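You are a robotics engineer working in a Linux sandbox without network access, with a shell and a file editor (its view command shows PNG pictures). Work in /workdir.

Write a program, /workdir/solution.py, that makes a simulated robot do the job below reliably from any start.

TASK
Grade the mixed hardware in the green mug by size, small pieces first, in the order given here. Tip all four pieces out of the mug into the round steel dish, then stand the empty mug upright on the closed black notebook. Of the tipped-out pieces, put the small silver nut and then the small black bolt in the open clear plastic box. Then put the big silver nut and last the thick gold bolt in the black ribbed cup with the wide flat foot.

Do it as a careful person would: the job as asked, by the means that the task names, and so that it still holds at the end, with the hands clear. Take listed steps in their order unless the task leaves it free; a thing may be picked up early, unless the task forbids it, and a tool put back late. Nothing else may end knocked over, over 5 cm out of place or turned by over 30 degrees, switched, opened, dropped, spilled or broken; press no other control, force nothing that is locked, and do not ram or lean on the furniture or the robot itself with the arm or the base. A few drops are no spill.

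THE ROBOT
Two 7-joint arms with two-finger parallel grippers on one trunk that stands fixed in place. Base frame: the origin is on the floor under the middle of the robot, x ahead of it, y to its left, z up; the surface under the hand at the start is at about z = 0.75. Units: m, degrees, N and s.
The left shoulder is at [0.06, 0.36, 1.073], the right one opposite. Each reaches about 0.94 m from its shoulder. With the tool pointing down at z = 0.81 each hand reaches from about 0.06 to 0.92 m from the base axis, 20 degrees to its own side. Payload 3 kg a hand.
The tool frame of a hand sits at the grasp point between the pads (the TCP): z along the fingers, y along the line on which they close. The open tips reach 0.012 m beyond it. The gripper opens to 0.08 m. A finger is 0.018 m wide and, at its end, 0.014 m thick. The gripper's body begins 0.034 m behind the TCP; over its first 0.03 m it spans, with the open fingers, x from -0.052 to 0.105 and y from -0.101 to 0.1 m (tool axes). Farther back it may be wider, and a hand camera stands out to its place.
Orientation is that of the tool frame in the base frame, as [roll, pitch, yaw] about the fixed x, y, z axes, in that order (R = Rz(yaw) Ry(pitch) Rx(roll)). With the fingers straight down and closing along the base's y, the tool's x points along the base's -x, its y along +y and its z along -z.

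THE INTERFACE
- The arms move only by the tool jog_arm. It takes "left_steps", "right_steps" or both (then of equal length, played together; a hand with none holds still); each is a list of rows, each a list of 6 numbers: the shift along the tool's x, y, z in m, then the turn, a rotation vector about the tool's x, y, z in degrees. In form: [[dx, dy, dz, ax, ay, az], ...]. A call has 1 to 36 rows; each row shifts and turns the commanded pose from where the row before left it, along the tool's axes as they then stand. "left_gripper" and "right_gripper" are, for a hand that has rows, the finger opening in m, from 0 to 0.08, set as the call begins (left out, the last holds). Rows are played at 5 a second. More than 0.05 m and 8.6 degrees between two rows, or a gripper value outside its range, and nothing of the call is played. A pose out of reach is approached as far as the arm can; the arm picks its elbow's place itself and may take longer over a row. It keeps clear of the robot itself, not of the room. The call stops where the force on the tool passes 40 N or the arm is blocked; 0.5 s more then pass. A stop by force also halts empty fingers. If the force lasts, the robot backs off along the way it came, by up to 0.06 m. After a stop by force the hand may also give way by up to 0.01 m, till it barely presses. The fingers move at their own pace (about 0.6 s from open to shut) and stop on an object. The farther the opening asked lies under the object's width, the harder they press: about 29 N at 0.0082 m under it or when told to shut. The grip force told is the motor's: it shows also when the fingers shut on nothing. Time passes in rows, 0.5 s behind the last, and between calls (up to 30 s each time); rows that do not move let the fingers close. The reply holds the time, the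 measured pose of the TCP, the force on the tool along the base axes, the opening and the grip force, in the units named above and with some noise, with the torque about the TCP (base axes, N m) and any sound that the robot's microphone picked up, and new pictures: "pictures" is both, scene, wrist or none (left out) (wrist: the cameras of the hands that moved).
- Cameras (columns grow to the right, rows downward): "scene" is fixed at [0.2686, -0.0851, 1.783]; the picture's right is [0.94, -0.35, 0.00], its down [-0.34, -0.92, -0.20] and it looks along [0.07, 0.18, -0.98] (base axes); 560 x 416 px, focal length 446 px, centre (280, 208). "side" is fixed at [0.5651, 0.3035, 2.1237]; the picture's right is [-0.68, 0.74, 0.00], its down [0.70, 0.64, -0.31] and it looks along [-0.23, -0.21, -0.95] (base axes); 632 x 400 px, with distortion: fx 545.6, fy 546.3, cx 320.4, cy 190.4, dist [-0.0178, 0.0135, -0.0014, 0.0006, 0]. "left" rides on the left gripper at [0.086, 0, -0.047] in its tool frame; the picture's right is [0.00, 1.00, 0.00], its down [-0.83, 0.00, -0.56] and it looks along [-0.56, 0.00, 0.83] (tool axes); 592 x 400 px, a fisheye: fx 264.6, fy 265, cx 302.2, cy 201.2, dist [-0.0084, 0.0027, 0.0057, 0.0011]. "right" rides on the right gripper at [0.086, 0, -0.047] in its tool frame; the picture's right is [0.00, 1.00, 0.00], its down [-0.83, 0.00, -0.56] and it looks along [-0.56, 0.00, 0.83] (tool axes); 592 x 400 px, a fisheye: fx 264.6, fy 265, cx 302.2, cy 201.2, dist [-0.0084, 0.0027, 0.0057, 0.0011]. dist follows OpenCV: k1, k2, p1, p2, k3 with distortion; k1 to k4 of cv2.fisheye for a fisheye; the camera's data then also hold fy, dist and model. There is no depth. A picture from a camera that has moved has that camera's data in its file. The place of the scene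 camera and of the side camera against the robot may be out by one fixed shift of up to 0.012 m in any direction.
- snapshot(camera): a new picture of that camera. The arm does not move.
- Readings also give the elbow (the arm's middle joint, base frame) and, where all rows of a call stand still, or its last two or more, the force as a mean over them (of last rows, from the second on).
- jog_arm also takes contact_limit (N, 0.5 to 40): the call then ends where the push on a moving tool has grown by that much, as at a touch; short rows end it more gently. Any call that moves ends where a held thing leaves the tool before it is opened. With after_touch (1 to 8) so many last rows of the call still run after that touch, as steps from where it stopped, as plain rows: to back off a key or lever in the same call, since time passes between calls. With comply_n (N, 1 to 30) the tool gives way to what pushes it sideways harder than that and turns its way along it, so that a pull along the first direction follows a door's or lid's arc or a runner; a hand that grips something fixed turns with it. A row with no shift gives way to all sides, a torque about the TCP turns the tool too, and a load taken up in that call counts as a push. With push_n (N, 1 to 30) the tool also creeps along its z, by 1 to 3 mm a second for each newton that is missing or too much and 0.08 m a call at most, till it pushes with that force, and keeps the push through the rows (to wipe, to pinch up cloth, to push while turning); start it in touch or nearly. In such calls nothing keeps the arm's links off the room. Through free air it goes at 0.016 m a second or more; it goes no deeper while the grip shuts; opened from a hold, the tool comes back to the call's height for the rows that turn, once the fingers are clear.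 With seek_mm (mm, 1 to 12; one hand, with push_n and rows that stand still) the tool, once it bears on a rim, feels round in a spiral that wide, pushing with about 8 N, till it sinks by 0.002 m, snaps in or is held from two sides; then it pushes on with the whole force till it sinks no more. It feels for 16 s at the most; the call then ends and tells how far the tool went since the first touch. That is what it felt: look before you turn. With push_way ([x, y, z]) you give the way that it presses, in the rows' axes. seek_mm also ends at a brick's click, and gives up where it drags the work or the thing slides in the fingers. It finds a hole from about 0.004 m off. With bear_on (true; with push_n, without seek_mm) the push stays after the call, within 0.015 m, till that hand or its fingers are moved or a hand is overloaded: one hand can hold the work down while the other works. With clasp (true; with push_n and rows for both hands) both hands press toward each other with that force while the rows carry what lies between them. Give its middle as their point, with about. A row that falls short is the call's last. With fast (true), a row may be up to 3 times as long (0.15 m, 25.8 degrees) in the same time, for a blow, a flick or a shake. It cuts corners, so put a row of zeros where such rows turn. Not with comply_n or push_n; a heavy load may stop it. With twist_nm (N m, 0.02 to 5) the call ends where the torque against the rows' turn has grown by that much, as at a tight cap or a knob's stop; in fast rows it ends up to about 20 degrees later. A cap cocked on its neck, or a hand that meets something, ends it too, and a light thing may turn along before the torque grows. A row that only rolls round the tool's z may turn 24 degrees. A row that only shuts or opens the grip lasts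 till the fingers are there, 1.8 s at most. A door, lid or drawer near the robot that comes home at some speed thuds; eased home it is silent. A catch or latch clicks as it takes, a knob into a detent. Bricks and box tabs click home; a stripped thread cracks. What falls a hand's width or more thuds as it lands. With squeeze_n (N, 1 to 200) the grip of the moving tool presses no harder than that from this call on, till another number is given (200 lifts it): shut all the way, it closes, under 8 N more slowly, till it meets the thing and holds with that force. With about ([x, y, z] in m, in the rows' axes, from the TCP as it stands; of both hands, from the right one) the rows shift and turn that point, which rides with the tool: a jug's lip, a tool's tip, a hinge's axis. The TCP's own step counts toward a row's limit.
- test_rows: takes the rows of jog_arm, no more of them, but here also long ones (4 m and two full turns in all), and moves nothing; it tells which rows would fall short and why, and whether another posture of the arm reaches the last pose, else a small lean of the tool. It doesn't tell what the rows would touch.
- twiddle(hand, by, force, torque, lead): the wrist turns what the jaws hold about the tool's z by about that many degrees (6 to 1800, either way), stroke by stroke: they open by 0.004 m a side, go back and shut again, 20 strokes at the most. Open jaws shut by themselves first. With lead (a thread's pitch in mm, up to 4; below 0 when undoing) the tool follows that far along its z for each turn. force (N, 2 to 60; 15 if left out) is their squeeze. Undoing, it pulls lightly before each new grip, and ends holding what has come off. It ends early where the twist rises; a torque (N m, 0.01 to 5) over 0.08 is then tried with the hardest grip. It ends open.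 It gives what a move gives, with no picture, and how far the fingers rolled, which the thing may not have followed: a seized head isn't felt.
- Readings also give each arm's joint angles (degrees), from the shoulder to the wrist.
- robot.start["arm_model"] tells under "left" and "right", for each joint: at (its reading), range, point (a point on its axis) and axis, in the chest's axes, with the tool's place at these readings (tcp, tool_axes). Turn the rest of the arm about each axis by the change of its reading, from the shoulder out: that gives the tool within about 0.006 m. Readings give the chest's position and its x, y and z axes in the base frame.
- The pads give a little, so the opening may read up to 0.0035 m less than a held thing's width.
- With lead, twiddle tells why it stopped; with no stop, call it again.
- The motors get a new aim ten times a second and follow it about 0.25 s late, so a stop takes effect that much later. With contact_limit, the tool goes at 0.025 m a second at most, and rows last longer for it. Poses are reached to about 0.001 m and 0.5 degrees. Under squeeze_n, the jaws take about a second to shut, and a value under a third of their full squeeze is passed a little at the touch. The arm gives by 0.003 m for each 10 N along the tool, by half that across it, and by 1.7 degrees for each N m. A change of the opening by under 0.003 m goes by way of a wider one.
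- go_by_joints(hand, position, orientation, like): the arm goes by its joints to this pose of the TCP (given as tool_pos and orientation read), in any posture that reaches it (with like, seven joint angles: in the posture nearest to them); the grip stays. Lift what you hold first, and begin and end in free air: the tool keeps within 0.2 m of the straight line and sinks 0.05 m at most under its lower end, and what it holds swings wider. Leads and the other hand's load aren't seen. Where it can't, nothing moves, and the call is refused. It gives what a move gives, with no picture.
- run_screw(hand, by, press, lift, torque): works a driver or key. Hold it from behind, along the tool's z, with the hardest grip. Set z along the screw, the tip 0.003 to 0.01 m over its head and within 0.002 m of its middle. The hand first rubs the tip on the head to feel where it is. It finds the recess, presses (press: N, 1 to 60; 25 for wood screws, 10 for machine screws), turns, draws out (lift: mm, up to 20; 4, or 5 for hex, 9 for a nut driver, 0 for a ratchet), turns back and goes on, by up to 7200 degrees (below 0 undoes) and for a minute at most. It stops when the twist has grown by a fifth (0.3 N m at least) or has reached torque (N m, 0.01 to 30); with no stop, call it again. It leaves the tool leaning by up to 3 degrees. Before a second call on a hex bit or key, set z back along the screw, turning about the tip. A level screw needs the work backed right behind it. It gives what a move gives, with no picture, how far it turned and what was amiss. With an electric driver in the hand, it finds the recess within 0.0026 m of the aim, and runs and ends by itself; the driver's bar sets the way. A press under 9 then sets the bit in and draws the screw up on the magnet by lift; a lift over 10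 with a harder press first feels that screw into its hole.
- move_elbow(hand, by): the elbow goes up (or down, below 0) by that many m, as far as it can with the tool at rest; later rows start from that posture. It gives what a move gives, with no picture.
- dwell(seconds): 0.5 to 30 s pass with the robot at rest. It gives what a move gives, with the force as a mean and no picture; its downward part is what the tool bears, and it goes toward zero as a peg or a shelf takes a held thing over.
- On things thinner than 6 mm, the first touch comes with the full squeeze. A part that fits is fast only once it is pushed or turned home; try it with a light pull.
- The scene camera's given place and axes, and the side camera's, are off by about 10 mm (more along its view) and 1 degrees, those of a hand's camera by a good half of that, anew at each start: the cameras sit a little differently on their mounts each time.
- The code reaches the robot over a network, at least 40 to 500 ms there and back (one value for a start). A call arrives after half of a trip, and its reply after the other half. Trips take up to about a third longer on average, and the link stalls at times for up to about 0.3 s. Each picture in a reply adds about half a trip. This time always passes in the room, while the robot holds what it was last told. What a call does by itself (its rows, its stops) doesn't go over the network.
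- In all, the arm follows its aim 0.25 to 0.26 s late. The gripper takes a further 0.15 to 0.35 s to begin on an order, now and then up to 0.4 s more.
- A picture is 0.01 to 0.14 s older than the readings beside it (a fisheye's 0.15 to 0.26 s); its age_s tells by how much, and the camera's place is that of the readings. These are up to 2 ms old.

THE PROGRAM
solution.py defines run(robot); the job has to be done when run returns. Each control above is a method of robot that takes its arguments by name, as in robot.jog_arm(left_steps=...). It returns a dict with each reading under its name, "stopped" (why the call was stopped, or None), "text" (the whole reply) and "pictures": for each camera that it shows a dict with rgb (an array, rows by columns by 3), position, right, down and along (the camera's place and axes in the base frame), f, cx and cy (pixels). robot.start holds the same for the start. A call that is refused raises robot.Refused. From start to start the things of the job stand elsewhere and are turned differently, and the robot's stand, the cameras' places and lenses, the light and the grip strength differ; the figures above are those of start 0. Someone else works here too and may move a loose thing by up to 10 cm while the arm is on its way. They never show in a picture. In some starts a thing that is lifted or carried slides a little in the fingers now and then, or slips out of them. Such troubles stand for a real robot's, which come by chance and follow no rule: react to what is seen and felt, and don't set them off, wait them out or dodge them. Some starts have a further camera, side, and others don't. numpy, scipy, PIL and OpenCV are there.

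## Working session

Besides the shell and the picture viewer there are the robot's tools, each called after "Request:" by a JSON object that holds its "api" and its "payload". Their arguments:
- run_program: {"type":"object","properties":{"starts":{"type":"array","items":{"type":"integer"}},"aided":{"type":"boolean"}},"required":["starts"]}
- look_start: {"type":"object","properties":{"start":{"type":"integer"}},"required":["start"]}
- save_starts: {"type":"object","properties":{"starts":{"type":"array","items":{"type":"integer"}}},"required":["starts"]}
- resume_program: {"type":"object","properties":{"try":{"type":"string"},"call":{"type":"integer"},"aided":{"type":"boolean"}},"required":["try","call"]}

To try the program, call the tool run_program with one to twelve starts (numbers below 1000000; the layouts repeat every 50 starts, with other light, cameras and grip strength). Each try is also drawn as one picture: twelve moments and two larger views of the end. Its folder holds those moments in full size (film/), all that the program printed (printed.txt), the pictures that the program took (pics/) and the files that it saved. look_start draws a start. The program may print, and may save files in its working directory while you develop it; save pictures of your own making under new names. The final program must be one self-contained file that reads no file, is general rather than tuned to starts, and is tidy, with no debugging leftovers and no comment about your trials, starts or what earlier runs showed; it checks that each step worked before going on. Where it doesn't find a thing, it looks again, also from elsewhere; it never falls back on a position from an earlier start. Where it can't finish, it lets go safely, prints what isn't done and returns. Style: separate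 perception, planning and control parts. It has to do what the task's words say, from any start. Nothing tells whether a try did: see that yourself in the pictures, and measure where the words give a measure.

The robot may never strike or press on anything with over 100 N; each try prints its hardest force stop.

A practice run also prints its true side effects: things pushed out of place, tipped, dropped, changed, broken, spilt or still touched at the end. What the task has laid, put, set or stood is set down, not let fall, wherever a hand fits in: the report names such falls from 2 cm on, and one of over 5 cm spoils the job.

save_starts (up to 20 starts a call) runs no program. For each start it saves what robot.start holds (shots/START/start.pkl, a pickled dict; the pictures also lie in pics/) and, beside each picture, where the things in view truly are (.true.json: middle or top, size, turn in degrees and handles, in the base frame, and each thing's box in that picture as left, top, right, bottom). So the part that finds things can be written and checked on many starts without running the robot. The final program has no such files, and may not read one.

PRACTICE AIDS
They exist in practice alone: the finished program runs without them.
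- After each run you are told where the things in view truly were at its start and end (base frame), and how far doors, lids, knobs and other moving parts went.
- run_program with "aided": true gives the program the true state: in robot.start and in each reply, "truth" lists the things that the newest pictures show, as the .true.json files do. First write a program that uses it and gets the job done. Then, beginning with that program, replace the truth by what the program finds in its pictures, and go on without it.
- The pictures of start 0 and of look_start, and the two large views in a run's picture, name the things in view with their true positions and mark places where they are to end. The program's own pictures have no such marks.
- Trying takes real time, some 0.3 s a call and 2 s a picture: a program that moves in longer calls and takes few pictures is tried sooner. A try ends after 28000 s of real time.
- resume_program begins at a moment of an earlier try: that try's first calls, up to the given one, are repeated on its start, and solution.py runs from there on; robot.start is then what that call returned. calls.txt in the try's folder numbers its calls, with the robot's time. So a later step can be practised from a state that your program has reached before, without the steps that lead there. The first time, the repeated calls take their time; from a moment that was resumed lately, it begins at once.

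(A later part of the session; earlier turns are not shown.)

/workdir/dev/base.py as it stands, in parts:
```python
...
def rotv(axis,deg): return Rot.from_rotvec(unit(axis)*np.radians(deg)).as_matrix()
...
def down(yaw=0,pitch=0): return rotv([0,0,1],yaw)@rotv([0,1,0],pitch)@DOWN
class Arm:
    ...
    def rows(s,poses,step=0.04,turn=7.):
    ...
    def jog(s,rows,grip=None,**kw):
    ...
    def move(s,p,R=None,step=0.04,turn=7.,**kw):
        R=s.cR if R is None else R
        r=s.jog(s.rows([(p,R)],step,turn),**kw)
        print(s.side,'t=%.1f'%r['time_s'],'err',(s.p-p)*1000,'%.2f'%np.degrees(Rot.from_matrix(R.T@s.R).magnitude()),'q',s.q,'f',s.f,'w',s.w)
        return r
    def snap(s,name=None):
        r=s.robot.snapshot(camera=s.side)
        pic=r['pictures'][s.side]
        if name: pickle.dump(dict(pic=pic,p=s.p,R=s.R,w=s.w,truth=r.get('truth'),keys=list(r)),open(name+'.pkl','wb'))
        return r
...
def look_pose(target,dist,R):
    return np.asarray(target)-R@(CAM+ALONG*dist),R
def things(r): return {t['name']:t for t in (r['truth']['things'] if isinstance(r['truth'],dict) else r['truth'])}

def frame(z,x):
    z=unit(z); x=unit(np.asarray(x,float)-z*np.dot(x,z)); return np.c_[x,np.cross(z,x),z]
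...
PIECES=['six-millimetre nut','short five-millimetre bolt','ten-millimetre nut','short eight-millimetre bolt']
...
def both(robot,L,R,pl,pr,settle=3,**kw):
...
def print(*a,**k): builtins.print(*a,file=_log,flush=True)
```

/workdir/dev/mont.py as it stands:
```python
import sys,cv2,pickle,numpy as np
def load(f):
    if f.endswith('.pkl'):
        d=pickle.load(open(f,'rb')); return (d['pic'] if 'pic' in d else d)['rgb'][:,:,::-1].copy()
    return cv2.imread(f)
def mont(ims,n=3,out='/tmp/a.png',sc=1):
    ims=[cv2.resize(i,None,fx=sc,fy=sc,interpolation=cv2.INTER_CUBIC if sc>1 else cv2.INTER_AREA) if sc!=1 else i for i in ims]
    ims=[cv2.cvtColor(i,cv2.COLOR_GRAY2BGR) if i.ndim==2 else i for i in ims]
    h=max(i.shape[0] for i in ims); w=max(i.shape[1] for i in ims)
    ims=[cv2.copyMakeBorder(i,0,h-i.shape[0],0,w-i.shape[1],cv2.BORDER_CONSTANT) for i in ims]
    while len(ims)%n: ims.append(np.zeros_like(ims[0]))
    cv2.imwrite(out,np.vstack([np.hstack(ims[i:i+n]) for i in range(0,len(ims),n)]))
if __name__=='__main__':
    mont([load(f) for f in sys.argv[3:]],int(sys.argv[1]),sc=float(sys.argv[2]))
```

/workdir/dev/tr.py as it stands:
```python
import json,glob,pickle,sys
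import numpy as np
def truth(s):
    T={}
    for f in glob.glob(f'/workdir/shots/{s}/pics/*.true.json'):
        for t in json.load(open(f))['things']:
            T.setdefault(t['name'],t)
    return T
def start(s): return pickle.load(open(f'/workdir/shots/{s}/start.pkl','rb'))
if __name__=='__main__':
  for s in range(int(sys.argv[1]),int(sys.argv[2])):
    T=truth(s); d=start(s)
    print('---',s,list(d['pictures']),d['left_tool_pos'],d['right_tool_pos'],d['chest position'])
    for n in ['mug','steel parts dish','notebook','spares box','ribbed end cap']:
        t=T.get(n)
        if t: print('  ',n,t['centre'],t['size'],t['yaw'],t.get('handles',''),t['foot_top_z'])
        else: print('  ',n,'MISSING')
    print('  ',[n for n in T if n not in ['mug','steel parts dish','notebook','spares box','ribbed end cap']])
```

View /tmp/a.png

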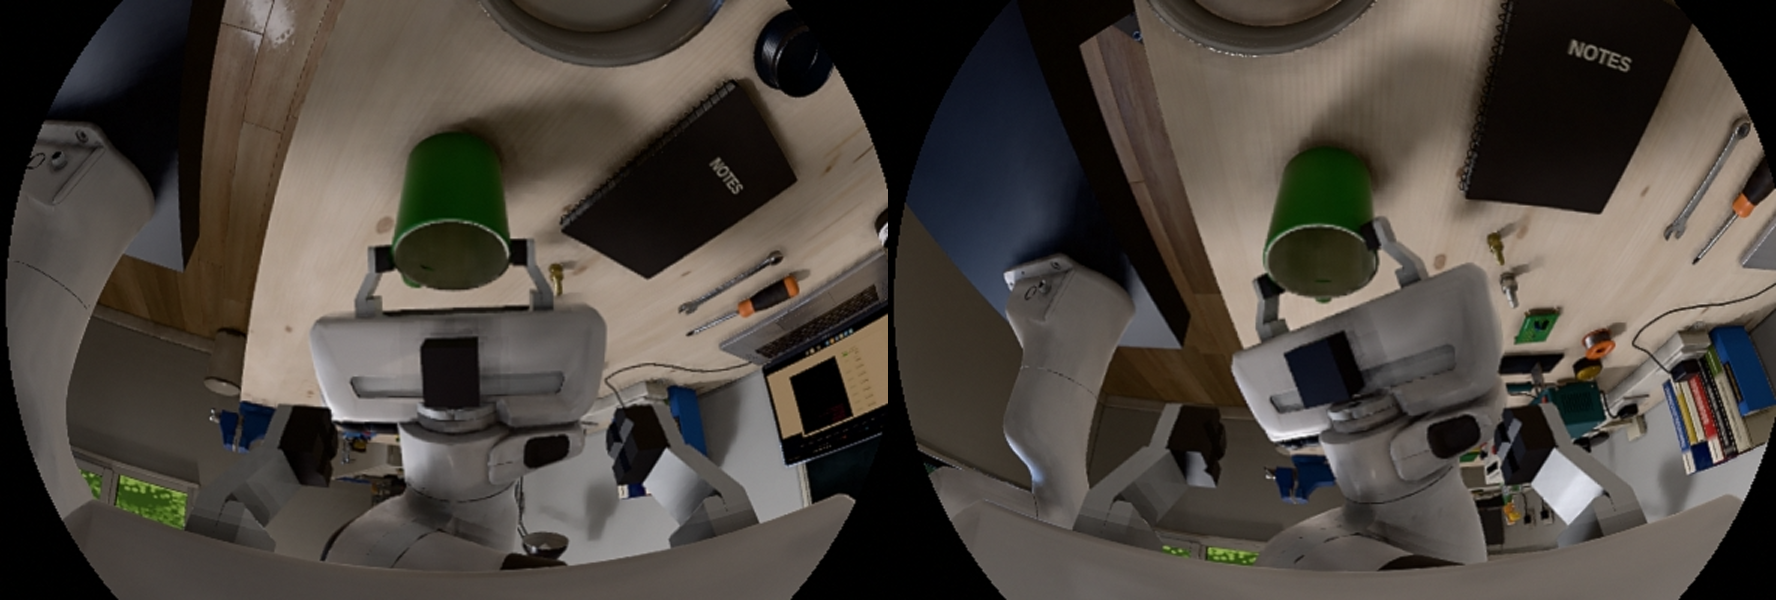

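View /workdir/start0/pics/000_scene.png

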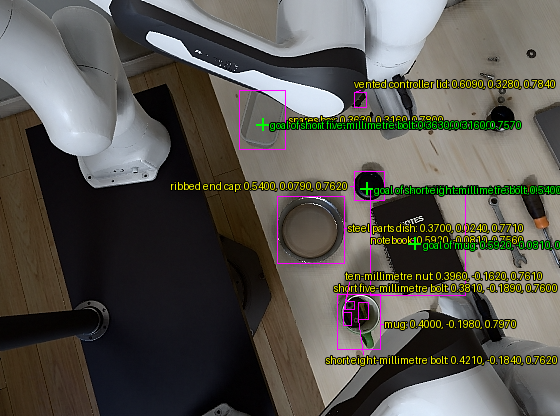

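```bash
cd /workdir && python3 - <<'E'
import sys; sys.path.insert(0,'dev')
from tr import *
for s in range(12):
    T=truth(s); print(s,[ (n[:4],T[n]['centre'][:2]) for n in ['mug','steel parts dish','notebook','spares box','ribbed end cap'] if n in T])
print(truth(0)['mug'])
E
cat > dev/e6.py <<'E'
def run(robot):
    T=things(robot.start)
    L=Arm(robot,'left'); R=Arm(robot,'right')
    c=lambda n: np.array(T[n]['centre'])
    mug=c('mug')+[0,0.019,0]; dish=c('steel parts dish'); nb=c('notebook')
    key=round(float(dish[0]),3)
    al,d={0.37:(60,0.012),0.338:(70,0.018),0.403:(50,0.010),0.4:(60,0.016)}[key]
    def hold(al,psi,th=0):
        a=np.radians(al); return rotv([0,0,1],psi)@rotv([0,1,0],th)@frame([np.cos(a),0,-np.sin(a)],[0,0,-1])
    vec=lambda a: np.array([np.cos(np.radians(a)),np.sin(np.radians(a)),0])
    both(robot,L,R,([0.35,0.55,1.1],down()),(np.r_[mug[:2],0.95]+[0.04,-0.06,0],down(90)),settle=0)
    G=hold(al,125); g=np.r_[mug[:2],0.845-d]+vec(35)*0.0368
    R.move(g+[0,0,0.04],G,grip=0.034); R.jog([[0]*6]*2); R.move(R.cp+(g+[0,0,0.04])-R.p,G)
    R.move(R.cp-[0,0,0.04],G,step=0.008); print('#at',(R.p-g)*1000,R.f)
    R.jog([[0]*6]*6,grip=0.0,squeeze_n=20)
    def rel(tag):
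        T=things(robot.snapshot(camera='right')); m=T.get('mug')
        print('#',tag,'w',R.w,R.ff,'t',R.R.T@R.t,'tilt',m and m['tilt'],m and R.R.T@(m['centre']-R.p)*1000)
    rel('grasp')
    R.move(g+[0,0,0.05],G,step=0.015); rel('lift')
    phi=np.degrees(np.arctan2(dish[1]+0.36,dish[0]-0.06)); psi=phi+90
    at=lambda z: np.r_[dish[:2],z]-0.02*vec(psi)+0.0368*vec(psi-90)
    R.jog(R.rows([(at(0.895),hold(al,psi,20)),(at(0.89),hold(al,psi,45))],0.03,6)); rel('45')
    R.jog(R.rows([(at(0.87),hold(al,psi,70)),(at(0.855),hold(al,psi,85))],0.03,6)); rel('85')
    R.jog(R.rows([(at(0.855),hold(al,psi,118))],0.03,1.5)+[[0]*6]*3); rel('118')
    R.jog(R.rows([(at(0.86),hold(al,psi,90)),(at(0.90),hold(al,psi,45)),(at(0.90),hold(al,psi,20))],0.03,7))
    R.move(np.r_[nb[:2],0.89]+0.0368*vec(0),hold(al,90),step=0.03); rel('over')
    R.move(np.r_[R.cp[:2],0.858-d+0.008],step=0.02); R.move(R.cp-[0,0,0.02],step=0.003,contact_limit=4); print('#down',R.p,R.f)
    R.jog([[0]*6]*4,grip=0.034); R.move(R.cp+[0,0,0.05],step=0.01); rel('off')
    both(robot,L,R,look_pose(np.r_[dish[:2],0.764],0.15,down(0,34)),([0.4,-0.45,1.05],down(40)))
    T=things(L.snap('dish0'))
    print('#',[(T[n]['centre']-dish)*1000 if n in T else None for n in PIECES])
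E
cat dev/base.py dev/e6.py > solution.py
```

```text
0 [('mug', [0.4, -0.198]), ('stee', [0.37, 0.024]), ('note', [0.592, -0.081]), ('spar', [0.363, 0.316]), ('ribb', [0.54, 0.079])]
1 [('mug', [0.35, -0.248]), ('stee', [0.338, -0.016]), ('note', [0.622, -0.145]), ('spar', [0.336, 0.389]), ('ribb', [0.745, 0.218])]
2 [('mug', [0.35, -0.198]), ('stee', [0.294, 0.067]), ('note', [0.589, -0.098]), ('spar', [0.305, 0.292]), ('ribb', [0.551, 0.195])]
3 [('mug', [0.35, -0.298]), ('stee', [0.4, 0.067]), ('note', [0.636, -0.178]), ('spar', [0.378, 0.37]), ('ribb', [0.59, 0.078])]
4 [('mug', [0.35, -0.198]), ('stee', [0.403, 0.142]), ('note', [0.582, -0.081]), ('spar', [0.372, 0.341]), ('ribb', [0.584, 0.192])]
5 [('mug', [0.35, -0.248]), ('stee', [0.408, 0.041]), ('note', [0.56, -0.16]), ('spar', [0.297, 0.216]), ('ribb', [0.565, 0.117])]
6 [('mug', [0.35, -0.248]), ('stee', [0.391, 0.094]), ('note', [0.542, -0.162]), ('spar', [0.325, 0.347]), ('ribb', [0.733, 0.063])]
7 [('mug', [0.35, -0.248]), ('stee', [0.317, -0.054]), ('note', [0.587, -0.151]), ('spar', [0.325, 0.25]), ('ribb', [0.686, 0.034])]
8 [('mug', [0.4, -0.198]), ('stee', [0.335, 0.067]), ('note', [0.582, -0.017]), ('spar', [0.394, 0.461]), ('ribb', [0.641, 0.194])]
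9 [('mug', [0.35, -0.248]), ('stee', [0.303, -0.012]), ('note', [0.58, -0.143]), ('spar', [0.363, 0.386]), ('ribb', [0.689, 0.108])]
10 [('mug', [0.35, -0.298]), ('stee', [0.315, -0.098]), ('note', [0.56, -0.21]), ('spar', [0.293, 0.388]), ('ribb', [0.55, -0.035])]
11 [('mug', [0.35, -0.298]), ('stee', [0.34, -0.107]), ('note', [0.586, -0.201]), ('spar', [0.367, 0.144]), ('ribb', [0.726, 0.156])]
{'name': 'mug', 'centre': [0.4, -0.198, 0.797], 'size': [0.116, 0.078, 0.095], 'yaw': -90.0, 'tilt': 0, 'foot_top_z': [0.75, 0.845], 'handles': [[0.4, -0.252, 0.805]], 'box': [197, 168, 237, 209]}
```

Request:
{"api": "run_program", "payload": {"starts": [0,1,3,4], "aided": true}}

```text
start 0: the program ran to its end; ended at 44 s after 25 calls; force stops 0; side effects: none; picture: runs/008_start0/film.png
truly, at the start (base frame, m): mug middle [0.4, -0.198, 0.797], turned -90.0 degrees; steel parts dish middle [0.37, 0.024, 0.771], turned 33.0 degrees; notebook middle [0.592, -0.081, 0.756], turned -1.0 degrees; spares box middle [0.363, 0.316, 0.78], turned 57.0 degrees; short five-millimetre bolt middle [0.381, -0.189, 0.76], turned -85.0 degrees; ten-millimetre nut middle [0.396, -0.162, 0.761], turned -90.0 degrees; ribbed end cap middle [0.54, 0.079, 0.762], turned -100.0 degrees; short eight-millimetre bolt middle [0.421, -0.184, 0.762], turned -90.0 degrees; vented controller lid middle [0.609, 0.328, 0.784], turned -61.0 degrees; yellow bolt middle [0.565, -0.24, 0.768], turned -78.0 degrees; yellow nut middle [0.565, -0.24, 0.764], turned -78.0 degrees; big silver bolt middle [0.6, -0.3, 0.771], turned -78.0 degrees; big silver nut middle [0.6, -0.3, 0.765], turned -78.0 degrees; black controller box middle [0.616, 0.331, 0.766], turned -69.0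 degrees
truly, at the end (base frame, m): mug middle [0.437, -0.171, 0.797], turned -93.0 degrees; steel parts dish middle [0.37, 0.024, 0.771], turned 33.0 degrees; notebook middle [0.592, -0.081, 0.756], turned -1.0 degrees; spares box middle [0.363, 0.316, 0.78], turned 57.0 degrees; short five-millimetre bolt middle [0.413, -0.163, 0.76], turned -73.0 degrees; ten-millimetre nut middle [0.422, -0.143, 0.761], turned -93.0 degrees; ribbed end cap middle [0.54, 0.079, 0.762], turned -100.0 degrees; short eight-millimetre bolt middle [0.435, -0.168, 0.762], turned -91.0 degrees; yellow bolt middle [0.565, -0.24, 0.768], turned -78.0 degrees; vented controller lid middle [0.609, 0.328, 0.784], turned -61.0 degrees; black controller box middle [0.616, 0.331, 0.766], turned -69.0 degrees; big silver bolt middle [0.6, -0.3, 0.771], turned -78.0 degrees; big silver nut middle [0.6, -0.3, 0.765], turned -78.0 degrees; soldering iron middle [0.694, -0.515, 0.793], turned -90.0 degrees; soldering iron cord middle [0.631, -0.601, 0.757]; green circuit board middle [0.68, -0.4, 0.76], turned -82.0 degrees

start 1: the program ran to its end; ended at 46 s after 25 calls; force stops 0; side effects: none; picture: runs/008_start1/film.png
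truly, at the start (base frame, m): mug middle [0.35, -0.248, 0.797], turned -90.0 degrees; steel parts dish middle [0.338, -0.016, 0.771], turned 34.0 degrees; notebook middle [0.622, -0.145, 0.756], turned -13.0 degrees; spares box middle [0.336, 0.389, 0.78], turned -31.0 degrees; ten-millimetre nut middle [0.346, -0.212, 0.761], turned -90.0 degrees; ribbed end cap middle [0.745, 0.218, 0.762], turned 31.0 degrees; big silver bolt middle [0.55, -0.35, 0.771], turned -78.0 degrees; big silver nut middle [0.55, -0.35, 0.765], turned -78.0 degrees; soldering iron middle [0.644, -0.565, 0.793], turned -90.0 degrees; green circuit board middle [0.63, -0.45, 0.76], turned -82.0 degrees; yellow bolt middle [0.515, -0.29, 0.768], turned -78.0 degrees; yellow nut middle [0.515, -0.29, 0.764], turned -78.0 degrees; soldering iron rest middle [0.65, -0.565, 0.778], turned -90.0 degrees; vented controller lid middle [0.559, 0.278, 0.784], turned -61.0 degrees; solder reel middle [0.765, -0.49, 0.762], turned -80.0 degrees; soldering iron cord middle [0.581, -0.651, 0.757]
truly, at the end (base frame, m): mug middle [0.618, -0.143, 0.81], turned -126.0 degrees; steel parts dish middle [0.338, -0.016, 0.771], turned 34.0 degrees; notebook middle [0.622, -0.145, 0.756], turned -13.0 degrees; six-millimetre nut middle [0.338, -0.005, 0.766], turned 29.0 degrees; spares box middle [0.336, 0.389, 0.78], turned -31.0 degrees; short five-millimetre bolt middle [0.293, 0.02, 0.771], turned 60.0 degrees; ten-millimetre nut middle [0.334, -0.015, 0.771], turned -100.0 degrees; ribbed end cap middle [0.745, 0.218, 0.762], turned 31.0 degrees; short eight-millimetre bolt middle [0.312, 0.012, 0.769], turned 141.0 degrees; yellow bolt middle [0.515, -0.29, 0.768], turned -78.0 degrees; big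 silver bolt middle [0.55, -0.35, 0.771], turned -78.0 degrees; big silver nut middle [0.55, -0.35, 0.765], turned -78.0 degrees; vented controller lid middle [0.559, 0.278, 0.784], turned -61.0 degrees; black controller box middle [0.566, 0.281, 0.766], turned -69.0 degrees; soldering iron middle [0.644, -0.565, 0.793], turned -90.0 degrees; green circuit board middle [0.63, -0.45, 0.76], turned -82.0 degrees
truly, parts that move: touch pad slides from 0 (shut) to 1 (open) mm: -0 at the start, -0 to -0 on the way, -0 at the end

start 3: the program ran to its end; ended at 43 s after 25 calls; force stops 0; side effects: none; picture: runs/008_start3/film.png
truly, at the start (base frame, m): mug middle [0.35, -0.298, 0.797], turned -90.0 degrees; steel parts dish middle [0.4, 0.067, 0.771], turned -92.0 degrees; notebook middle [0.636, -0.178, 0.756], turned 1.0 degrees; spares box middle [0.378, 0.37, 0.78], turned -122.0 degrees; ten-millimetre nut middle [0.346, -0.262, 0.761], turned -90.0 degrees; ribbed end cap middle [0.59, 0.078, 0.762], turned -143.0 degrees; short eight-millimetre bolt middle [0.371, -0.284, 0.762], turned -90.0 degrees; big silver bolt middle [0.55, -0.4, 0.771], turned -78.0 degrees; big silver nut middle [0.55, -0.4, 0.765], turned -78.0 degrees; yellow bolt middle [0.515, -0.34, 0.768], turned -78.0 degrees; soldering iron middle [0.644, -0.615, 0.793], turned -90.0 degrees; green circuit board middle [0.63, -0.5, 0.76], turned -82.0 degrees
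truly, at the end (base frame, m): mug middle [0.628, -0.19, 0.81], turned -129.0 degrees; steel parts dish middle [0.4, 0.067, 0.771], turned -92.0 degrees; notebook middle [0.636, -0.178, 0.756], turned 1.0 degrees; six-millimetre nut middle [0.392, 0.067, 0.766], turned 128.0 degrees; spares box middle [0.378, 0.37, 0.78], turned -122.0 degrees; short five-millimetre bolt middle [0.355, 0.078, 0.767], turned 163.0 degrees; ten-millimetre nut middle [0.42, 0.079, 0.772], turned -146.0 degrees; ribbed end cap middle [0.59, 0.078, 0.762], turned -143.0 degrees; short eight-millimetre bolt middle [0.371, 0.087, 0.769], turned 140.0 degrees; vented controller lid middle [0.559, 0.228, 0.784], turned -61.0 degrees; black controller box middle [0.566, 0.231, 0.766], turned -69.0 degrees; big silver bolt middle [0.55, -0.4, 0.771], turned -78.0 degrees; big silver nut middle [0.55, -0.4, 0.765], turned -78.0 degrees; yellow bolt middle [0.515, -0.34, 0.768], turned -78.0 degrees; green circuit board middle [0.63, -0.5, 0.76], turned -82.0 degrees; soldering iron middle [0.644, -0.615, 0.793], turned -90.0 degrees
truly, parts that move: touch pad slides from 0 (shut) to 1 (open) mm: -0 at the start, -0 to -0 on the way, -0 at the end

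start 4: the program ran to its end; ended at 52 s after 25 calls; force stops 0; side effects: none; picture: runs/008_start4/film.png
truly, at the start (base frame, m): mug middle [0.35, -0.198, 0.797], turned -90.0 degrees; steel parts dish middle [0.403, 0.142, 0.771], turned -82.0 degrees; notebook middle [0.582, -0.081, 0.756], turned -171.0 degrees; spares box middle [0.372, 0.341, 0.78], turned 76.0 degrees; short five-millimetre bolt middle [0.331, -0.189, 0.76], turned -85.0 degrees; ten-millimetre nut middle [0.346, -0.162, 0.761], turned -90.0 degrees; ribbed end cap middle [0.584, 0.192, 0.762], turned -22.0 degrees; short eight-millimetre bolt middle [0.371, -0.184, 0.762], turned -90.0 degrees; big silver bolt middle [0.55, -0.3, 0.771], turned -78.0 degrees; big silver nut middle [0.55, -0.3, 0.765], turned -78.0 degrees; yellow bolt middle [0.515, -0.24, 0.768], turned -78.0 degrees; yellow nut middle [0.515, -0.24, 0.764], turned -78.0 degrees; green circuit board middle [0.63, -0.4, 0.76], turned -82.0 degrees; soldering iron middle [0.644, -0.515, 0.793], turned -90.0 degrees; soldering iron rest middle [0.65, -0.515, 0.778], turned -90.0 degrees; vented controller lid middle [0.559, 0.328, 0.784], turned -61.0 degrees
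truly, at the end (base frame, m): mug middle [0.418, -0.081, 0.797], turned -88.0 degrees; steel parts dish middle [0.403, 0.142, 0.771], turned -82.0 degrees; notebook middle [0.582, -0.081, 0.756], turned -171.0 degrees; spares box middle [0.372, 0.341, 0.78], turned 76.0 degrees; ten-millimetre nut middle [0.4, -0.048, 0.761], turned -71.0 degrees; ribbed end cap middle [0.584, 0.192, 0.762], turned -22.0 degrees; short eight-millimetre bolt middle [0.41, -0.076, 0.762], turned -56.0 degrees; vented controller lid middle [0.559, 0.328, 0.784], turned -61.0 degrees; black controller box middle [0.566, 0.331, 0.766], turned -69.0 degrees; soldering iron middle [0.644, -0.515, 0.793], turned -90.0 degrees; big silver bolt middle [0.55, -0.3, 0.771], turned -78.0 degrees; big silver nut middle [0.55, -0.3, 0.765], turned -78.0 degrees; yellow bolt middle [0.515, -0.24, 0.768], turned -78.0 degrees; green circuit board middle [0.63, -0.4, 0.76], turned -82.0 degrees; soldering iron cord middle [0.581, -0.601, 0.757]; soldering iron rest middle [0.65, -0.515, 0.778], turned -90.0 degrees
truly, parts that move: touch pad slides from 0 (shut) to 1 (open) mm: -0 at the start, -0 to -0 on the way, -0 at the end
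```

```bash
cd /workdir && for s in 0 1 3 4; do echo == $s; grep -E '#|STOP' runs/008_start$s/log.txt | cut -c1-220; done
```

```text
== 0
#at [ 0.2552  0.8924 -1.6   ] [0.4 1.1 0. ]
# grasp w 0.0065 25.5 t [-0.123  -0.0132  0.036 ] tilt 1 [27.7772 47.0875 24.3517]
STOP stopped in row 4 (right hand): the held thing left the tool; the commanded pose is now the measured one
# lift w 0.0001 22.5 t [ 0.0028 -0.0303 -0.0131] tilt 0 [54.4689  2.1241 67.4773]
# 45 w 0.0001 22.0 t [-0.0211  0.0047 -0.0056] tilt 0 [126.4732 147.5546 130.2489]
# 85 w 0.0001 22.4 t [ 0.0347  0.0359 -0.0202] tilt 0 [ 41.0768 146.3216 159.9998]
# 118 w 0.0001 22.2 t [-0.0395  0.0297  0.0125] tilt 0 [-52.0691 146.1852 156.5835]
# over w 0.0001 22.4 t [0.0235 0.0499 0.0212] tilt 0 [126.8322 192.7302  37.5583]
#down [ 0.629  -0.0799  0.8349] [-0.6  0.1  0.1]
# off w 0.034 0.0 t [-0.0086 -0.01    0.005 ] tilt 0 [120.7321 191.3123  31.4593]
# [None, array([  43., -187.,  -11.]), array([  52., -167.,  -10.]), array([  65., -192.,   -9.])]
== 1
#at [-1.2448 -0.7076 -0.2   ] [-0.5 -0.1  0.8]
# grasp w 0.0061 38.0 t [-0.2276 -0.031   0.1677] tilt 0 [21.9417 46.5669 23.0447]
# lift w 0.0061 37.3 t [ 0.1128  0.0082 -0.0302] tilt 2 [22.2685 45.8876 23.764 ]
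# 45 w 0.0061 21.3 t [ 0.0876 -0.0803  0.0847] tilt 40 [21.3421 47.2017 27.4794]
# 85 w 0.0061 21.7 t [ 0.0478 -0.1301  0.1029] tilt 80 [20.5916 46.854  27.0227]
# 118 w 0.0065 21.9 t [-0.0101 -0.1196  0.1477] tilt 113 [19.8952 47.0483 27.0165]
# over w 0.0063 20.6 t [ 0.1443  0.0303 -0.042 ] tilt 8 [21.9289 45.2929 29.7729]
STOP stopped in row 2 (right hand): the force on the tool changed by as much as was asked; the commanded pose now lies on the row's line, as far along as the tool got
#down [ 0.661  -0.1424  0.8473] [ 0.   0.1 -2.3]
# off w 0.034 0.0 t [-0.0094  0.01    0.0034] tilt 0 [26.7773 40.8388 82.335 ]
# [array([ 0., 11., -5.]), array([-45.,  36.,   0.]), array([-4.,  1.,  0.]), array([-26.,  28.,  -2.])]
== 3
#at [-1.5448 -0.0076  0.1   ] [ 0.2 -0.4  0.4]
# grasp w 0.0066 20.0 t [-0.096   0.041   0.1357] tilt 0 [26.32   47.1065 21.1935]
# lift w 0.0065 20.2 t [ 0.142   0.0092 -0.0587] tilt 2 [26.5781 47.2725 22.2236]
# 45 w 0.0065 19.9 t [ 0.1316 -0.0695  0.0354] tilt 44 [27.1142 46.9595 22.3874]
# 85 w 0.0065 19.8 t [ 0.0644 -0.1776  0.11  ] tilt 85 [26.2809 47.2652 22.4858]
# 118 w 0.0065 20.6 t [-0.0346 -0.1123  0.1421] tilt 117 [26.3091 46.7938 22.931 ]
# over w 0.0063 20.3 t [ 0.1624  0.0101 -0.0585] tilt 2 [27.0026 46.9999 22.4002]
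STOP stopped in row 5 (right hand): the force on the tool changed by as much as was asked; the commanded pose now lies on the row's line, as far along as the tool got
#down [ 0.6734 -0.1781  0.8439] [-0.3  0.9 -2. ]
# off w 0.0347 0.0 t [-0.0074 -0.01    0.0273] tilt 0 [51.3899 45.8369 66.9663]
# [array([-8.,  0., -5.]), array([-45.,  11.,  -4.]), array([20., 12.,  1.]), array([-29.,  20.,  -2.])]
== 4
#at [-0.2448  0.1924 -0.3   ] [-1.1  0.2 -0.3]
# grasp w 0.0066 18.1 t [-0.1298 -0.0082  0.0824] tilt 0 [33.0221 48.036  20.6188]
# lift w 0.0066 17.4 t [ 0.0974 -0.003  -0.0954] tilt 1 [34.4746 46.7593 21.3545]
STOP stopped in row 9 (right hand): the held thing left the tool; the commanded pose is now the measured one
# 45 w 0.0001 17.8 t [-0.118  -0.0205  0.0161] tilt 0 [120.2347  98.928   43.8757]
# 85 w 0.0001 18.1 t [0.0229 0.0332 0.0086] tilt 0 [ 40.8437 211.4319 123.2298]
# 118 w 0.0001 18.2 t [0.0001 0.0361 0.0004] tilt 0 [-30.4946 209.9699 127.1866]
# over w 0.0001 17.9 t [ 0.0088  0.0401 -0.0203] tilt 0 [ 59.8823 197.6403  73.8068]
#down [ 0.6184 -0.0823  0.8349] [ 0.3 -0.1 -0.1]
# off w 0.0341 0.0 t [-0.0012 -0.0001  0.0141] tilt 0 [ 54.8442 200.9563  69.1711]
# [None, None, None, array([   7., -218.,   -9.])]
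```

```bash
cd /workdir && cat runs/008_start0/calls.txt | cut -c1-200 | head -14; cat runs/008_start4/calls.txt | cut -c1-200 | head -14; ls runs/008_start0/pics runs/008_start0/film; python3 dev/mont.py 3 1 $(ls runs/008_start0/pics/*right.png | sed -n 2,3p) $(ls runs/008_start4/pics/*right.png | sed -n 3,4p) $(ls runs/008_start3/pics/*right.png | sed -n '3p;6p')
```

```text
1 3.6 s jog_arm
2 5.6 s jog_arm
3 6.6 s jog_arm
4 7.5 s jog_arm
5 9.3 s jog_arm
6 12.2 s jog_arm
7 12.3 s snapshot
8 14.6 s jog_arm
9 14.8 s snapshot
10 17.9 s jog_arm
11 18.0 s snapshot
12 20.3 s jog_arm
13 20.4 s snapshot
14 26.1 s jog_arm
1 3.2 s jog_arm
2 5.7 s jog_arm
3 7.0 s jog_arm
4 8.1 s jog_arm
5 10.2 s jog_arm
6 13.7 s jog_arm
7 14.1 s snapshot
8 16.2 s jog_arm
9 16.6 s snapshot
10 19.4 s jog_arm
11 19.8 s snapshot
12 23.7 s jog_arm
13 24.1 s snapshot
14 30.4 s jog_arm
runs/008_start0/film:
00_0s.png
01_6s.png
02_6s.png
03_12s.png
04_18s.png
05_26s.png
06_26s.png
07_33s.png
08_38s.png
09_44s.png
10_44s.png
11_44s.png

runs/008_start0/pics:
000_left.json
000_left.png
000_right.json
000_right.png
000_scene.json
000_scene.png
000_side.json
000_side.png
009_right.json
009_right.png
011_right.json
011_right.png
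014_right.json
014_right.png
016_right.json
016_right.png
019_right.json
019_right.png
023_right.json
023_right.png
029_right.json
029_right.png
032_left.json
032_left.png
```

View /tmp/a.png

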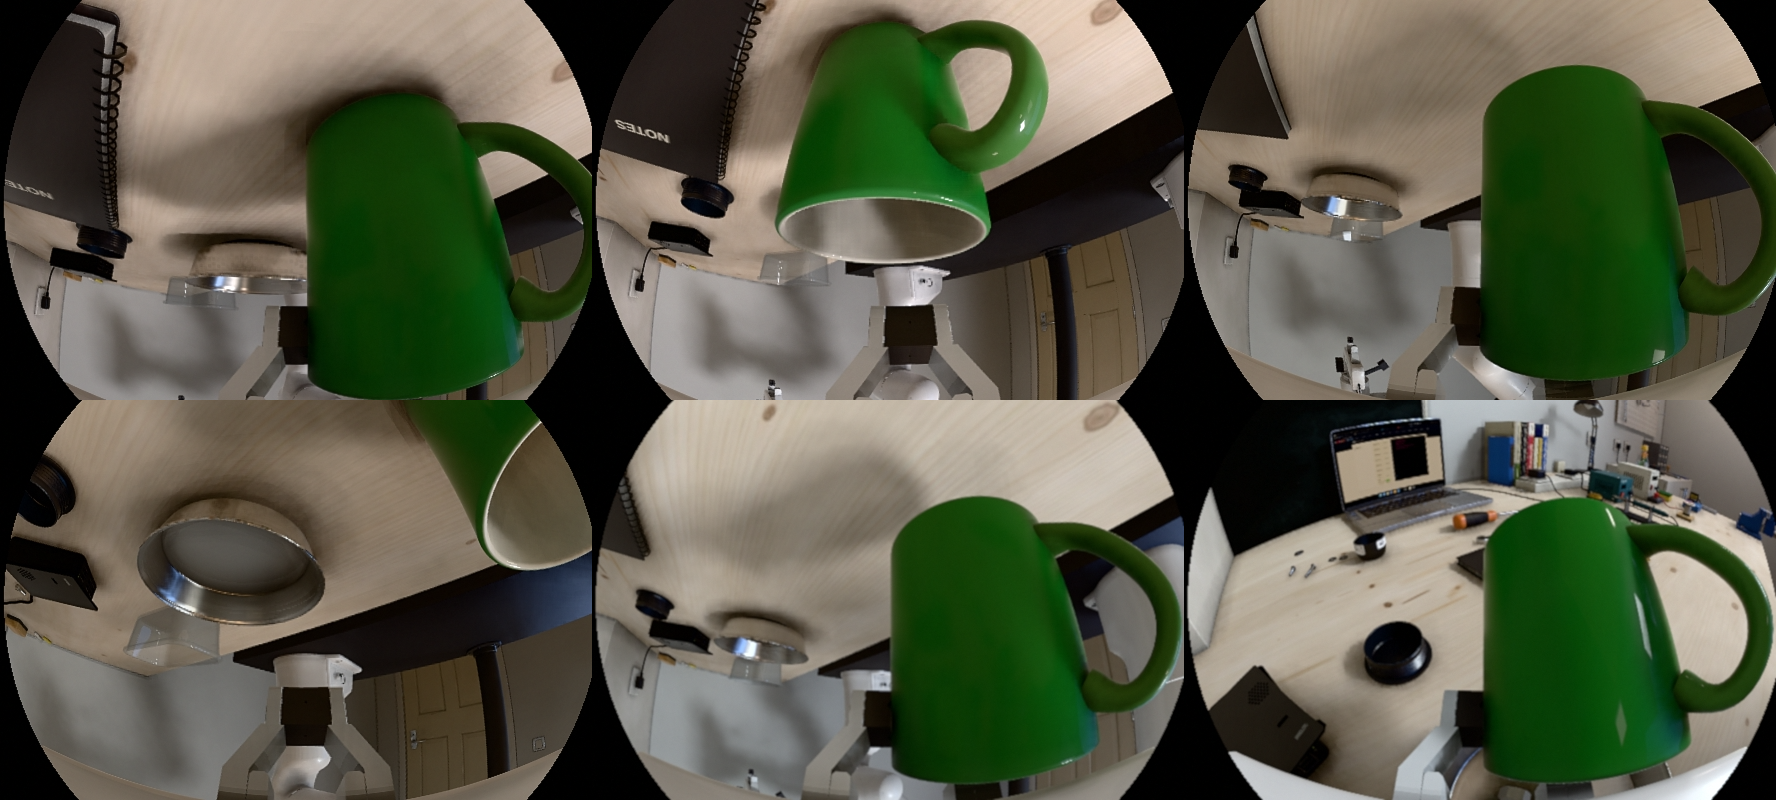

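```bash
cd /workdir
python3 dev/mont.py 2 1.6 runs/008_start1/dish0.pkl runs/008_start3/dish0.pkl
```

```text
(no output)
```

View /tmp/a.png

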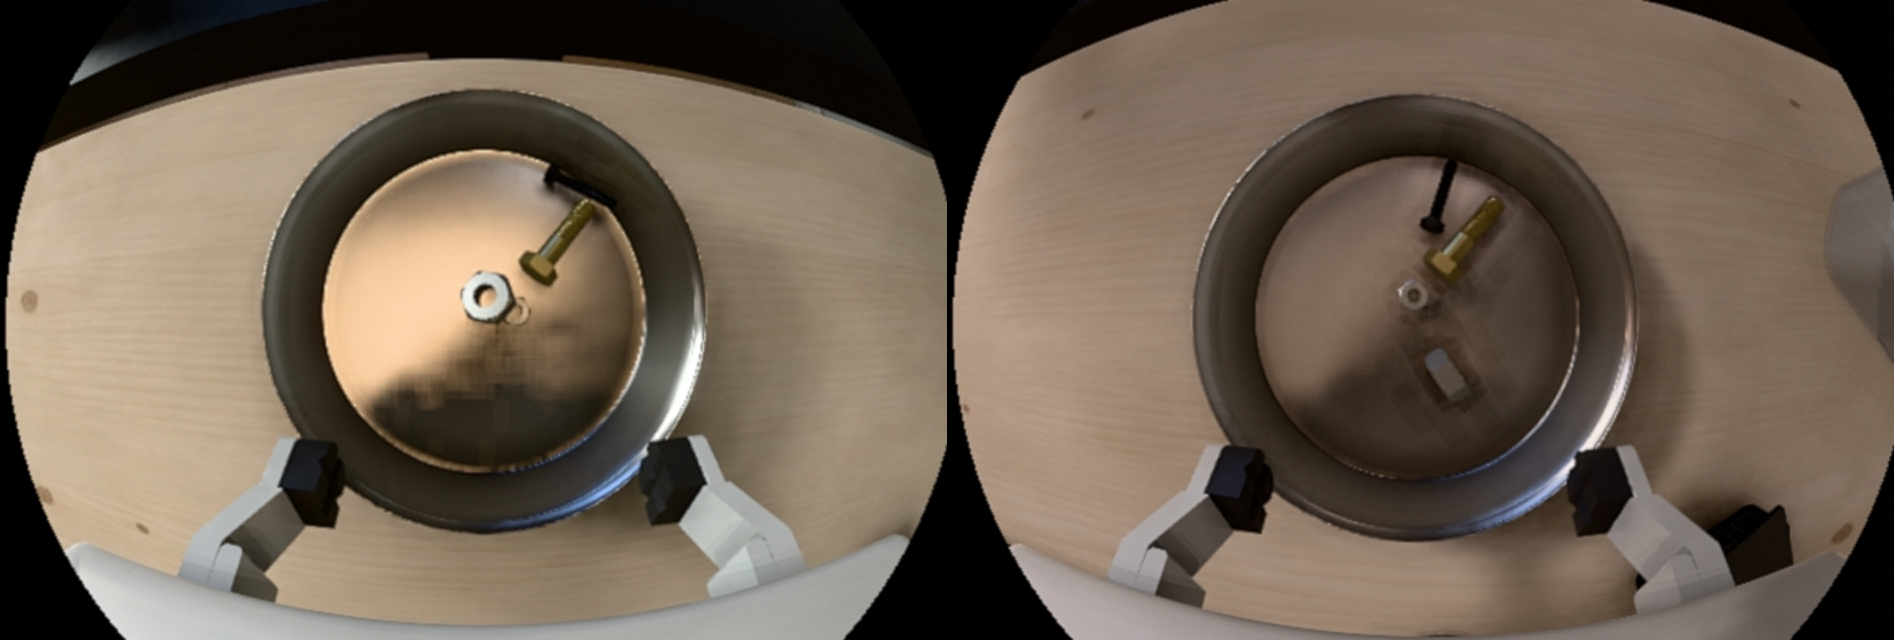

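```bash
cd /workdir && cat dev/e3.py; python3 - <<'E'
import sys; sys.path.insert(0,'dev')
from tr import *
L=np.array([.06,.36]);R=np.array([.06,-.36])
rows=[]
for s in range(40):
    T=truth(s)
    g=lambda n: np.array(T[n]['centre'][:2]) if n in T else np.full(2,np.nan)
    m,d,n,b,c=[g(k) for k in ['mug','steel parts dish','notebook','spares box','ribbed end cap']]
    N=np.linalg.norm
    rows.append([s,N(c-L),N(c-R),N(n-R),N(d-L),N(d-R),N(b-d),np.degrees(np.arctan2(*(b-d)[::-1])),N(c-d),N(c-n),N(n-d),N(m-d),N(b-L),N(c-b)])
np.set_printoptions(precision=2,suppress=True,linewidth=160)
A=np.array(rows); print('s capL capR nbR dishL dishR b-d dir c-d c-n n-d m-d boxL c-b'); print(np.nanmin(A,0)); print(np.nanmax(A,0)); print(A[np.argsort(-A[:,1])[:6]]); print(A[np.argsort(A[:,6])[:6]]); print(A[np.argsort(-A[:,5])[:4]])
E
```

```text
def run(robot):
    t0=time.time()
    L=Arm(robot,'left'); R=Arm(robot,'right')
    out=[robot.start]
    for cam,yaw,pitch in (([0.36,0.22,1.17],0,18),([0.42,0.36,1.02],-55,10),([0.36,0.30,1.00],0,-5),([0.44,0.28,1.00],55,30),([0.45,0.28,1.02],0,45)):
        pl=cam_pose(cam,down(yaw,pitch)); pr=cam_pose(np.array(cam)*[1,-1,1]+[0,-0.05,0],down(-yaw,pitch))
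        r=both(robot,L,R,pl,pr,pictures='wrist'); out.append(r)
        print('wall',time.time()-t0)
    pickle.dump(out,open('survey.pkl','wb'))
s capL capR nbR dishL dishR b-d dir c-d c-n n-d m-d boxL c-b
[ 0.    0.51  0.59  0.52  0.34  0.35  0.18 65.4   0.15  0.17  0.22  0.16  0.23  0.22]
[ 39.     0.83   0.93   0.78   0.59   0.68   0.56 122.39   0.52   0.41   0.41   0.41   0.49   0.57]
[[ 32.     0.83   0.8    0.53   0.45   0.44   0.32  87.83   0.46   0.28   0.29   0.24   0.28   0.57]
 [ 37.     0.81   0.9    0.69   0.59   0.68   0.18 114.34   0.25   0.27   0.24   0.28   0.46   0.35]
 [ 33.     0.77   0.93   0.57   0.43   0.49   0.2   83.95   0.49   0.41   0.31   0.29   0.33   0.45]
 [ 26.     0.77   0.9    0.59   0.51   0.43   0.34  78.23   0.48   0.39   0.3    0.25   0.38   0.39]
 [ 15.     0.76   0.8    0.6    0.48   0.4    0.35  81.27   0.45   0.2    0.26   0.21   0.3    0.46]
 [ 36.     0.76   0.88   0.63   0.51   0.46   0.4   96.79   0.44   0.28   0.26   0.17   0.28   0.5 ]]
[[ 37.     0.81   0.9    0.69   0.59   0.68   0.18 114.34   0.25   0.27   0.24   0.28   0.46   0.35]
 [ 33.     0.77   0.93   0.57   0.43   0.49   0.2   83.95   0.49   0.41   0.31   0.29   0.33   0.45]
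 [  4.     0.55   0.76   0.59   0.41   0.61   0.2   98.85   0.19   0.27   0.29   0.34   0.31   0.26]
 [  5.     0.56   0.69   0.54   0.47   0.53   0.21 122.39   0.17   0.28   0.25   0.29   0.28   0.29]
 [ 38.     0.65   0.8    0.65   0.48   0.53   0.22 103.47   0.29   0.21   0.25   0.28   0.32   0.33]
 [  2.     0.52   0.74   0.59   0.37   0.49   0.23  87.2    0.29   0.3    0.34   0.27   0.25   0.26]]
[[ 37.     0.81   0.9    0.69   0.59   0.68   0.18 114.34   0.25   0.27   0.24   0.28   0.46   0.35]
 [ 16.     0.69   0.78   0.78   0.59   0.64   0.34  90.85   0.15   0.25   0.3    0.3    0.49   0.32]
 [  4.     0.55   0.76   0.59   0.41   0.61   0.2   98.85   0.19   0.27   0.29   0.34   0.31   0.26]
 [ 21.     0.72   0.83   0.57   0.44   0.59   0.27 107.23   0.32   0.31   0.3    0.36   0.28   0.47]]
```

```bash
mkdir -p /workdir/src && cd /workdir && cat > dev/ctl0.py <<'E'
import numpy as np, cv2, pickle, builtins, time
from scipy.spatial.transform import Rotation as Rot
np.set_printoptions(precision=4,suppress=True,linewidth=160)
_log=open('log.txt','w')
def print(*a,**k): builtins.print(*a,file=_log,flush=True)
UP=np.array([0,0,1.])
def unit(v): v=np.asarray(v,float); return v/np.linalg.norm(v)
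def rotv(axis,deg): return Rot.from_rotvec(unit(axis)*np.radians(deg)).as_matrix()
def vec(a): return np.array([np.cos(np.radians(a)),np.sin(np.radians(a)),0])
def down(yaw=0,pitch=0): return rotv([0,0,1],yaw)@rotv([0,1,0],pitch)@np.diag([-1.,1,-1])
CAM=np.array([0.086,0,-0.047])
def cam_pose(cam,R): return np.asarray(cam)-R@CAM,R
PIECES=['six-millimetre nut','short five-millimetre bolt','ten-millimetre nut','short eight-millimetre bolt']
STILL=[[0.]*6]
class Arm:
    def __init__(s,rig,side): s.rig=rig; s.side=side
    def read(s,r):
        k=s.side+'_'
        s.p=np.array(r[k+'tool_pos']); s.R=Rot.from_euler('xyz',r[k+'orientation'],degrees=True).as_matrix()
        s.q=np.array(r[k+'joint angles']); s.w=r[k+'width']; s.f=np.array(r[k+'contact_force']); s.t=np.array(r[k+'ft_torque']); s.ff=r[k+'finger_force']
    def rows(s,poses,step=0.045,turn=8.,least=1):
        p,R=s.p,s.R; out=[]
        for p1,R1 in poses:
            p1=np.asarray(p1,float)
            rv=Rot.from_matrix(R.T@R1).as_rotvec(degrees=True)
            n=max(least,int(np.ceil(max(np.linalg.norm(p1-p)/step,np.linalg.norm(rv)/turn))))
            d=(p1-p)/n; dR=Rot.from_rotvec(rv/n,degrees=True).as_matrix()
            for i in range(n):
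                out.append([float(x) for x in np.r_[R.T@d,rv/n]]); R=R@dR
            p=p1
        return out
    def jog(s,rows,grip=None,pictures=None,**kw):
        for i in range(0,len(rows),36):
            a={s.side+'_steps':rows[i:i+36]}
            if grip is not None: a[s.side+'_gripper']=grip
            if pictures and i+36>=len(rows): a['pictures']=pictures
            r=s.rig.take(s.rig.robot.jog_arm(**a,**kw))
            if r['stopped']: print('STOP',r['stopped']); break
        return r
    def go(s,poses,step=0.045,turn=8.,rest=1,**kw):
        if isinstance(poses,tuple): poses=[poses]
        r=s.jog(s.rows(poses,step,turn)+STILL*rest,**kw); p,R=poses[-1]
        print(s.side,'t=%.1f'%r['time_s'],'err',(s.p-p)*1000,'%.2f'%np.degrees(Rot.from_matrix(R.T@s.R).magnitude()),'q',s.q,'f',s.f,'w',s.w)
        return r
    def look(s,poses,tag,**kw):
        r=s.go(poses,rest=3,pictures='wrist',**kw); s.rig.keep(tag,r); return r
class Rig:
    def __init__(s,robot):
        s.robot=robot; s.L=Arm(s,'left'); s.R=Arm(s,'right'); s.T={}; s.take(robot.start); s.saved=[]; s.keep('start',robot.start)
    def take(s,r):
        s.L.read(r); s.R.read(r); s.last=r
        for t in r.get('truth') or []: s.T[t['name']]=t
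        return r
    def c(s,n): return np.array(s.T[n]['centre'])
    def keep(s,tag,r): s.saved.append((tag,{k:v for k,v in r.items() if k!='text'}))
    def dump(s): pickle.dump(s.saved,open('views.pkl','wb'))
    def both(s,pl,pr,rest=3,**kw):
        n=max(len(s.L.rows([pl])),len(s.R.rows([pr])))
        return s.take(s.robot.jog_arm(left_steps=s.L.rows([pl],least=n)+STILL*rest,right_steps=s.R.rows([pr],least=n)+STILL*rest,**kw))
E
cat > dev/e7.py <<'E'
def mug_pose(rim,psi,th=0):
    M=rotv([0,0,1],psi)@rotv([0,1,0],th)
    return np.asarray(rim)+M@[0,-0.0368,-0.010],M@down(0,-40)
def lip_pose(lip,psi,th):
    return mug_pose(lip-rotv([0,0,1],psi)@rotv([0,1,0],th)@[0.039,0,0],psi,th)
def run(robot):
    g=Rig(robot)
    try: job(g)
    finally: g.dump()
def job(g):
    L,R=g.L,g.R; robot=g.robot
    for cam,yaw,pitch in (([0.36,0.22,1.17],0,18),([0.42,0.36,1.02],-55,10),([0.36,0.30,1.00],0,-5),([0.44,0.28,1.00],55,30),([0.45,0.28,1.02],0,45)):
        g.keep('survey',g.both(cam_pose(cam,down(yaw,pitch)),cam_pose(np.array(cam)*[1,-1,1]+[0,-0.05,0],down(-yaw,pitch)),pictures='wrist'))
    def mug():
        m=g.T['mug']; h=unit(np.r_[np.subtract(m['handles'][0],m['centre'])[:2],0])
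        return np.r_[(g.c('mug')-0.019*h)[:2],m['foot_top_z'][1]],np.degrees(np.arctan2(h[1],h[0]))
    m,h=mug()
    g.both(([0.35,0.55,1.1],down()),(m+[0.03,-0.03,0.15],down(70,0)),rest=0)
    for attempt in range(4):
        m,h=mug(); psi=(h-145+60)%360-60
        R.look(cam_pose(m-0.05*vec(psi)+[0,0,0.15],down(psi,5)),'mug',grip=0.08)
        m,h=mug(); psi=(h-145+60)%360-60; print('#mug',m,h,g.T['mug']['tilt'])
        p,G=mug_pose(m,psi)
        R.go((p+0.04*UP,G),grip=0.036); R.go((p,G),step=0.01)
        R.jog(STILL*4,grip=0.0); print('#grasp',R.w,R.ff)
        R.go((p+0.04*UP,G),step=0.015)
        if R.w>0.003:
            dish=g.c('steel parts dish'); psi=np.degrees(np.arctan2(dish[1]+0.36,dish[0]-0.06))+90
            lip=lambda s,z: np.r_[dish[:2],z]-0.035*vec(psi)+s*vec(psi-90)
            R.look([lip_pose(lip(0,0.905),psi,10),lip_pose(lip(0,0.885),psi,45)],'carry',step=0.035,turn=7)
        if R.w>0.003: break
        print('#LOST mug',R.p); R.go((R.p+0.08*UP,R.R)); g.keep('lost',g.take(robot.snapshot(camera='right')))
        print('#  now',g.T['mug'])
    dish=g.c('steel parts dish')
    R.go([lip_pose(lip(-0.028,0.84),psi,70),lip_pose(lip(-0.028,0.802),psi,90)],step=0.02,turn=6,rest=0)
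    R.look([lip_pose(lip(0.028*s,0.806+0.004*s),psi,105+15*s) for s in np.linspace(-1,1,7)],'poured',turn=1.01)
    print('#poured w',R.w,R.ff,g.T['mug']['tilt'])
    R.go([lip_pose(lip(0,0.84),psi,85),lip_pose(lip(0,0.89),psi,45)],step=0.03,turn=7,rest=0)
    nb=g.c('notebook'); psi=np.degrees(np.arctan2(nb[1]+0.36,nb[0]-0.06))+60
    R.look(mug_pose(np.r_[nb[:2],0.93],psi,45),'book',step=0.035)
    nb=g.c('notebook'); print('#book w',R.w,g.T['mug']['tilt'])
    R.go([mug_pose(np.r_[nb[:2],0.90],psi),mug_pose(np.r_[nb[:2],0.866],psi)],step=0.02)
    R.go((R.p-0.02*UP,R.R),step=0.003,contact_limit=4,rest=0); print('#down',R.p,R.f,R.w)
    R.jog(STILL*4,grip=0.03); R.go((R.p+0.06*UP,R.R),step=0.02,rest=0)
    R.look(cam_pose(np.r_[nb[:2],1.03]-0.05*vec(psi),down(psi,5)),'stood',grip=0.08)
    print('#stood',g.T['mug'])
    dish=np.r_[g.c('steel parts dish')[:2],0.7635]
    g.keep('dishtop',g.both(cam_pose(dish+[0,0,0.15],down(0,34)),([0.4,-0.5,1.1],down(20)),pictures='wrist'))
    dish=np.r_[g.c('steel parts dish')[:2],0.7635]
    for yaw,pitch,off,hh in ((-75,10,.05,.112),(-15,10,.05,.112),(15,0,.086,.098),(45,10,.05,.112),(105,10,.05,.112),(135,0,.086,.098),(165,10,.05,.112)):
        L.look(cam_pose(dish-off*vec(yaw)+hh*UP,down(yaw,pitch)),'dish')
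    print('#',[np.round((g.c(n)-dish)*1000) if n in g.T else None for n in PIECES])
    L.go((dish+0.1*UP,down(80)),grip=0.008,rest=0)
    L.look((np.r_[g.c('spares box')[:2],0.88],down(0)),'box')
    cap=g.c('ribbed end cap'); yaw=np.degrees(np.arctan2(cap[1]-0.36,cap[0]-0.06))
    L.look((np.r_[cap[:2],0.84],down(yaw,-15 if np.hypot(cap[1]-0.36,cap[0]-0.06)>0.72 else 0)),'cap')
E
cat dev/ctl0.py dev/e7.py > solution.py
```

```text
(no output)
```

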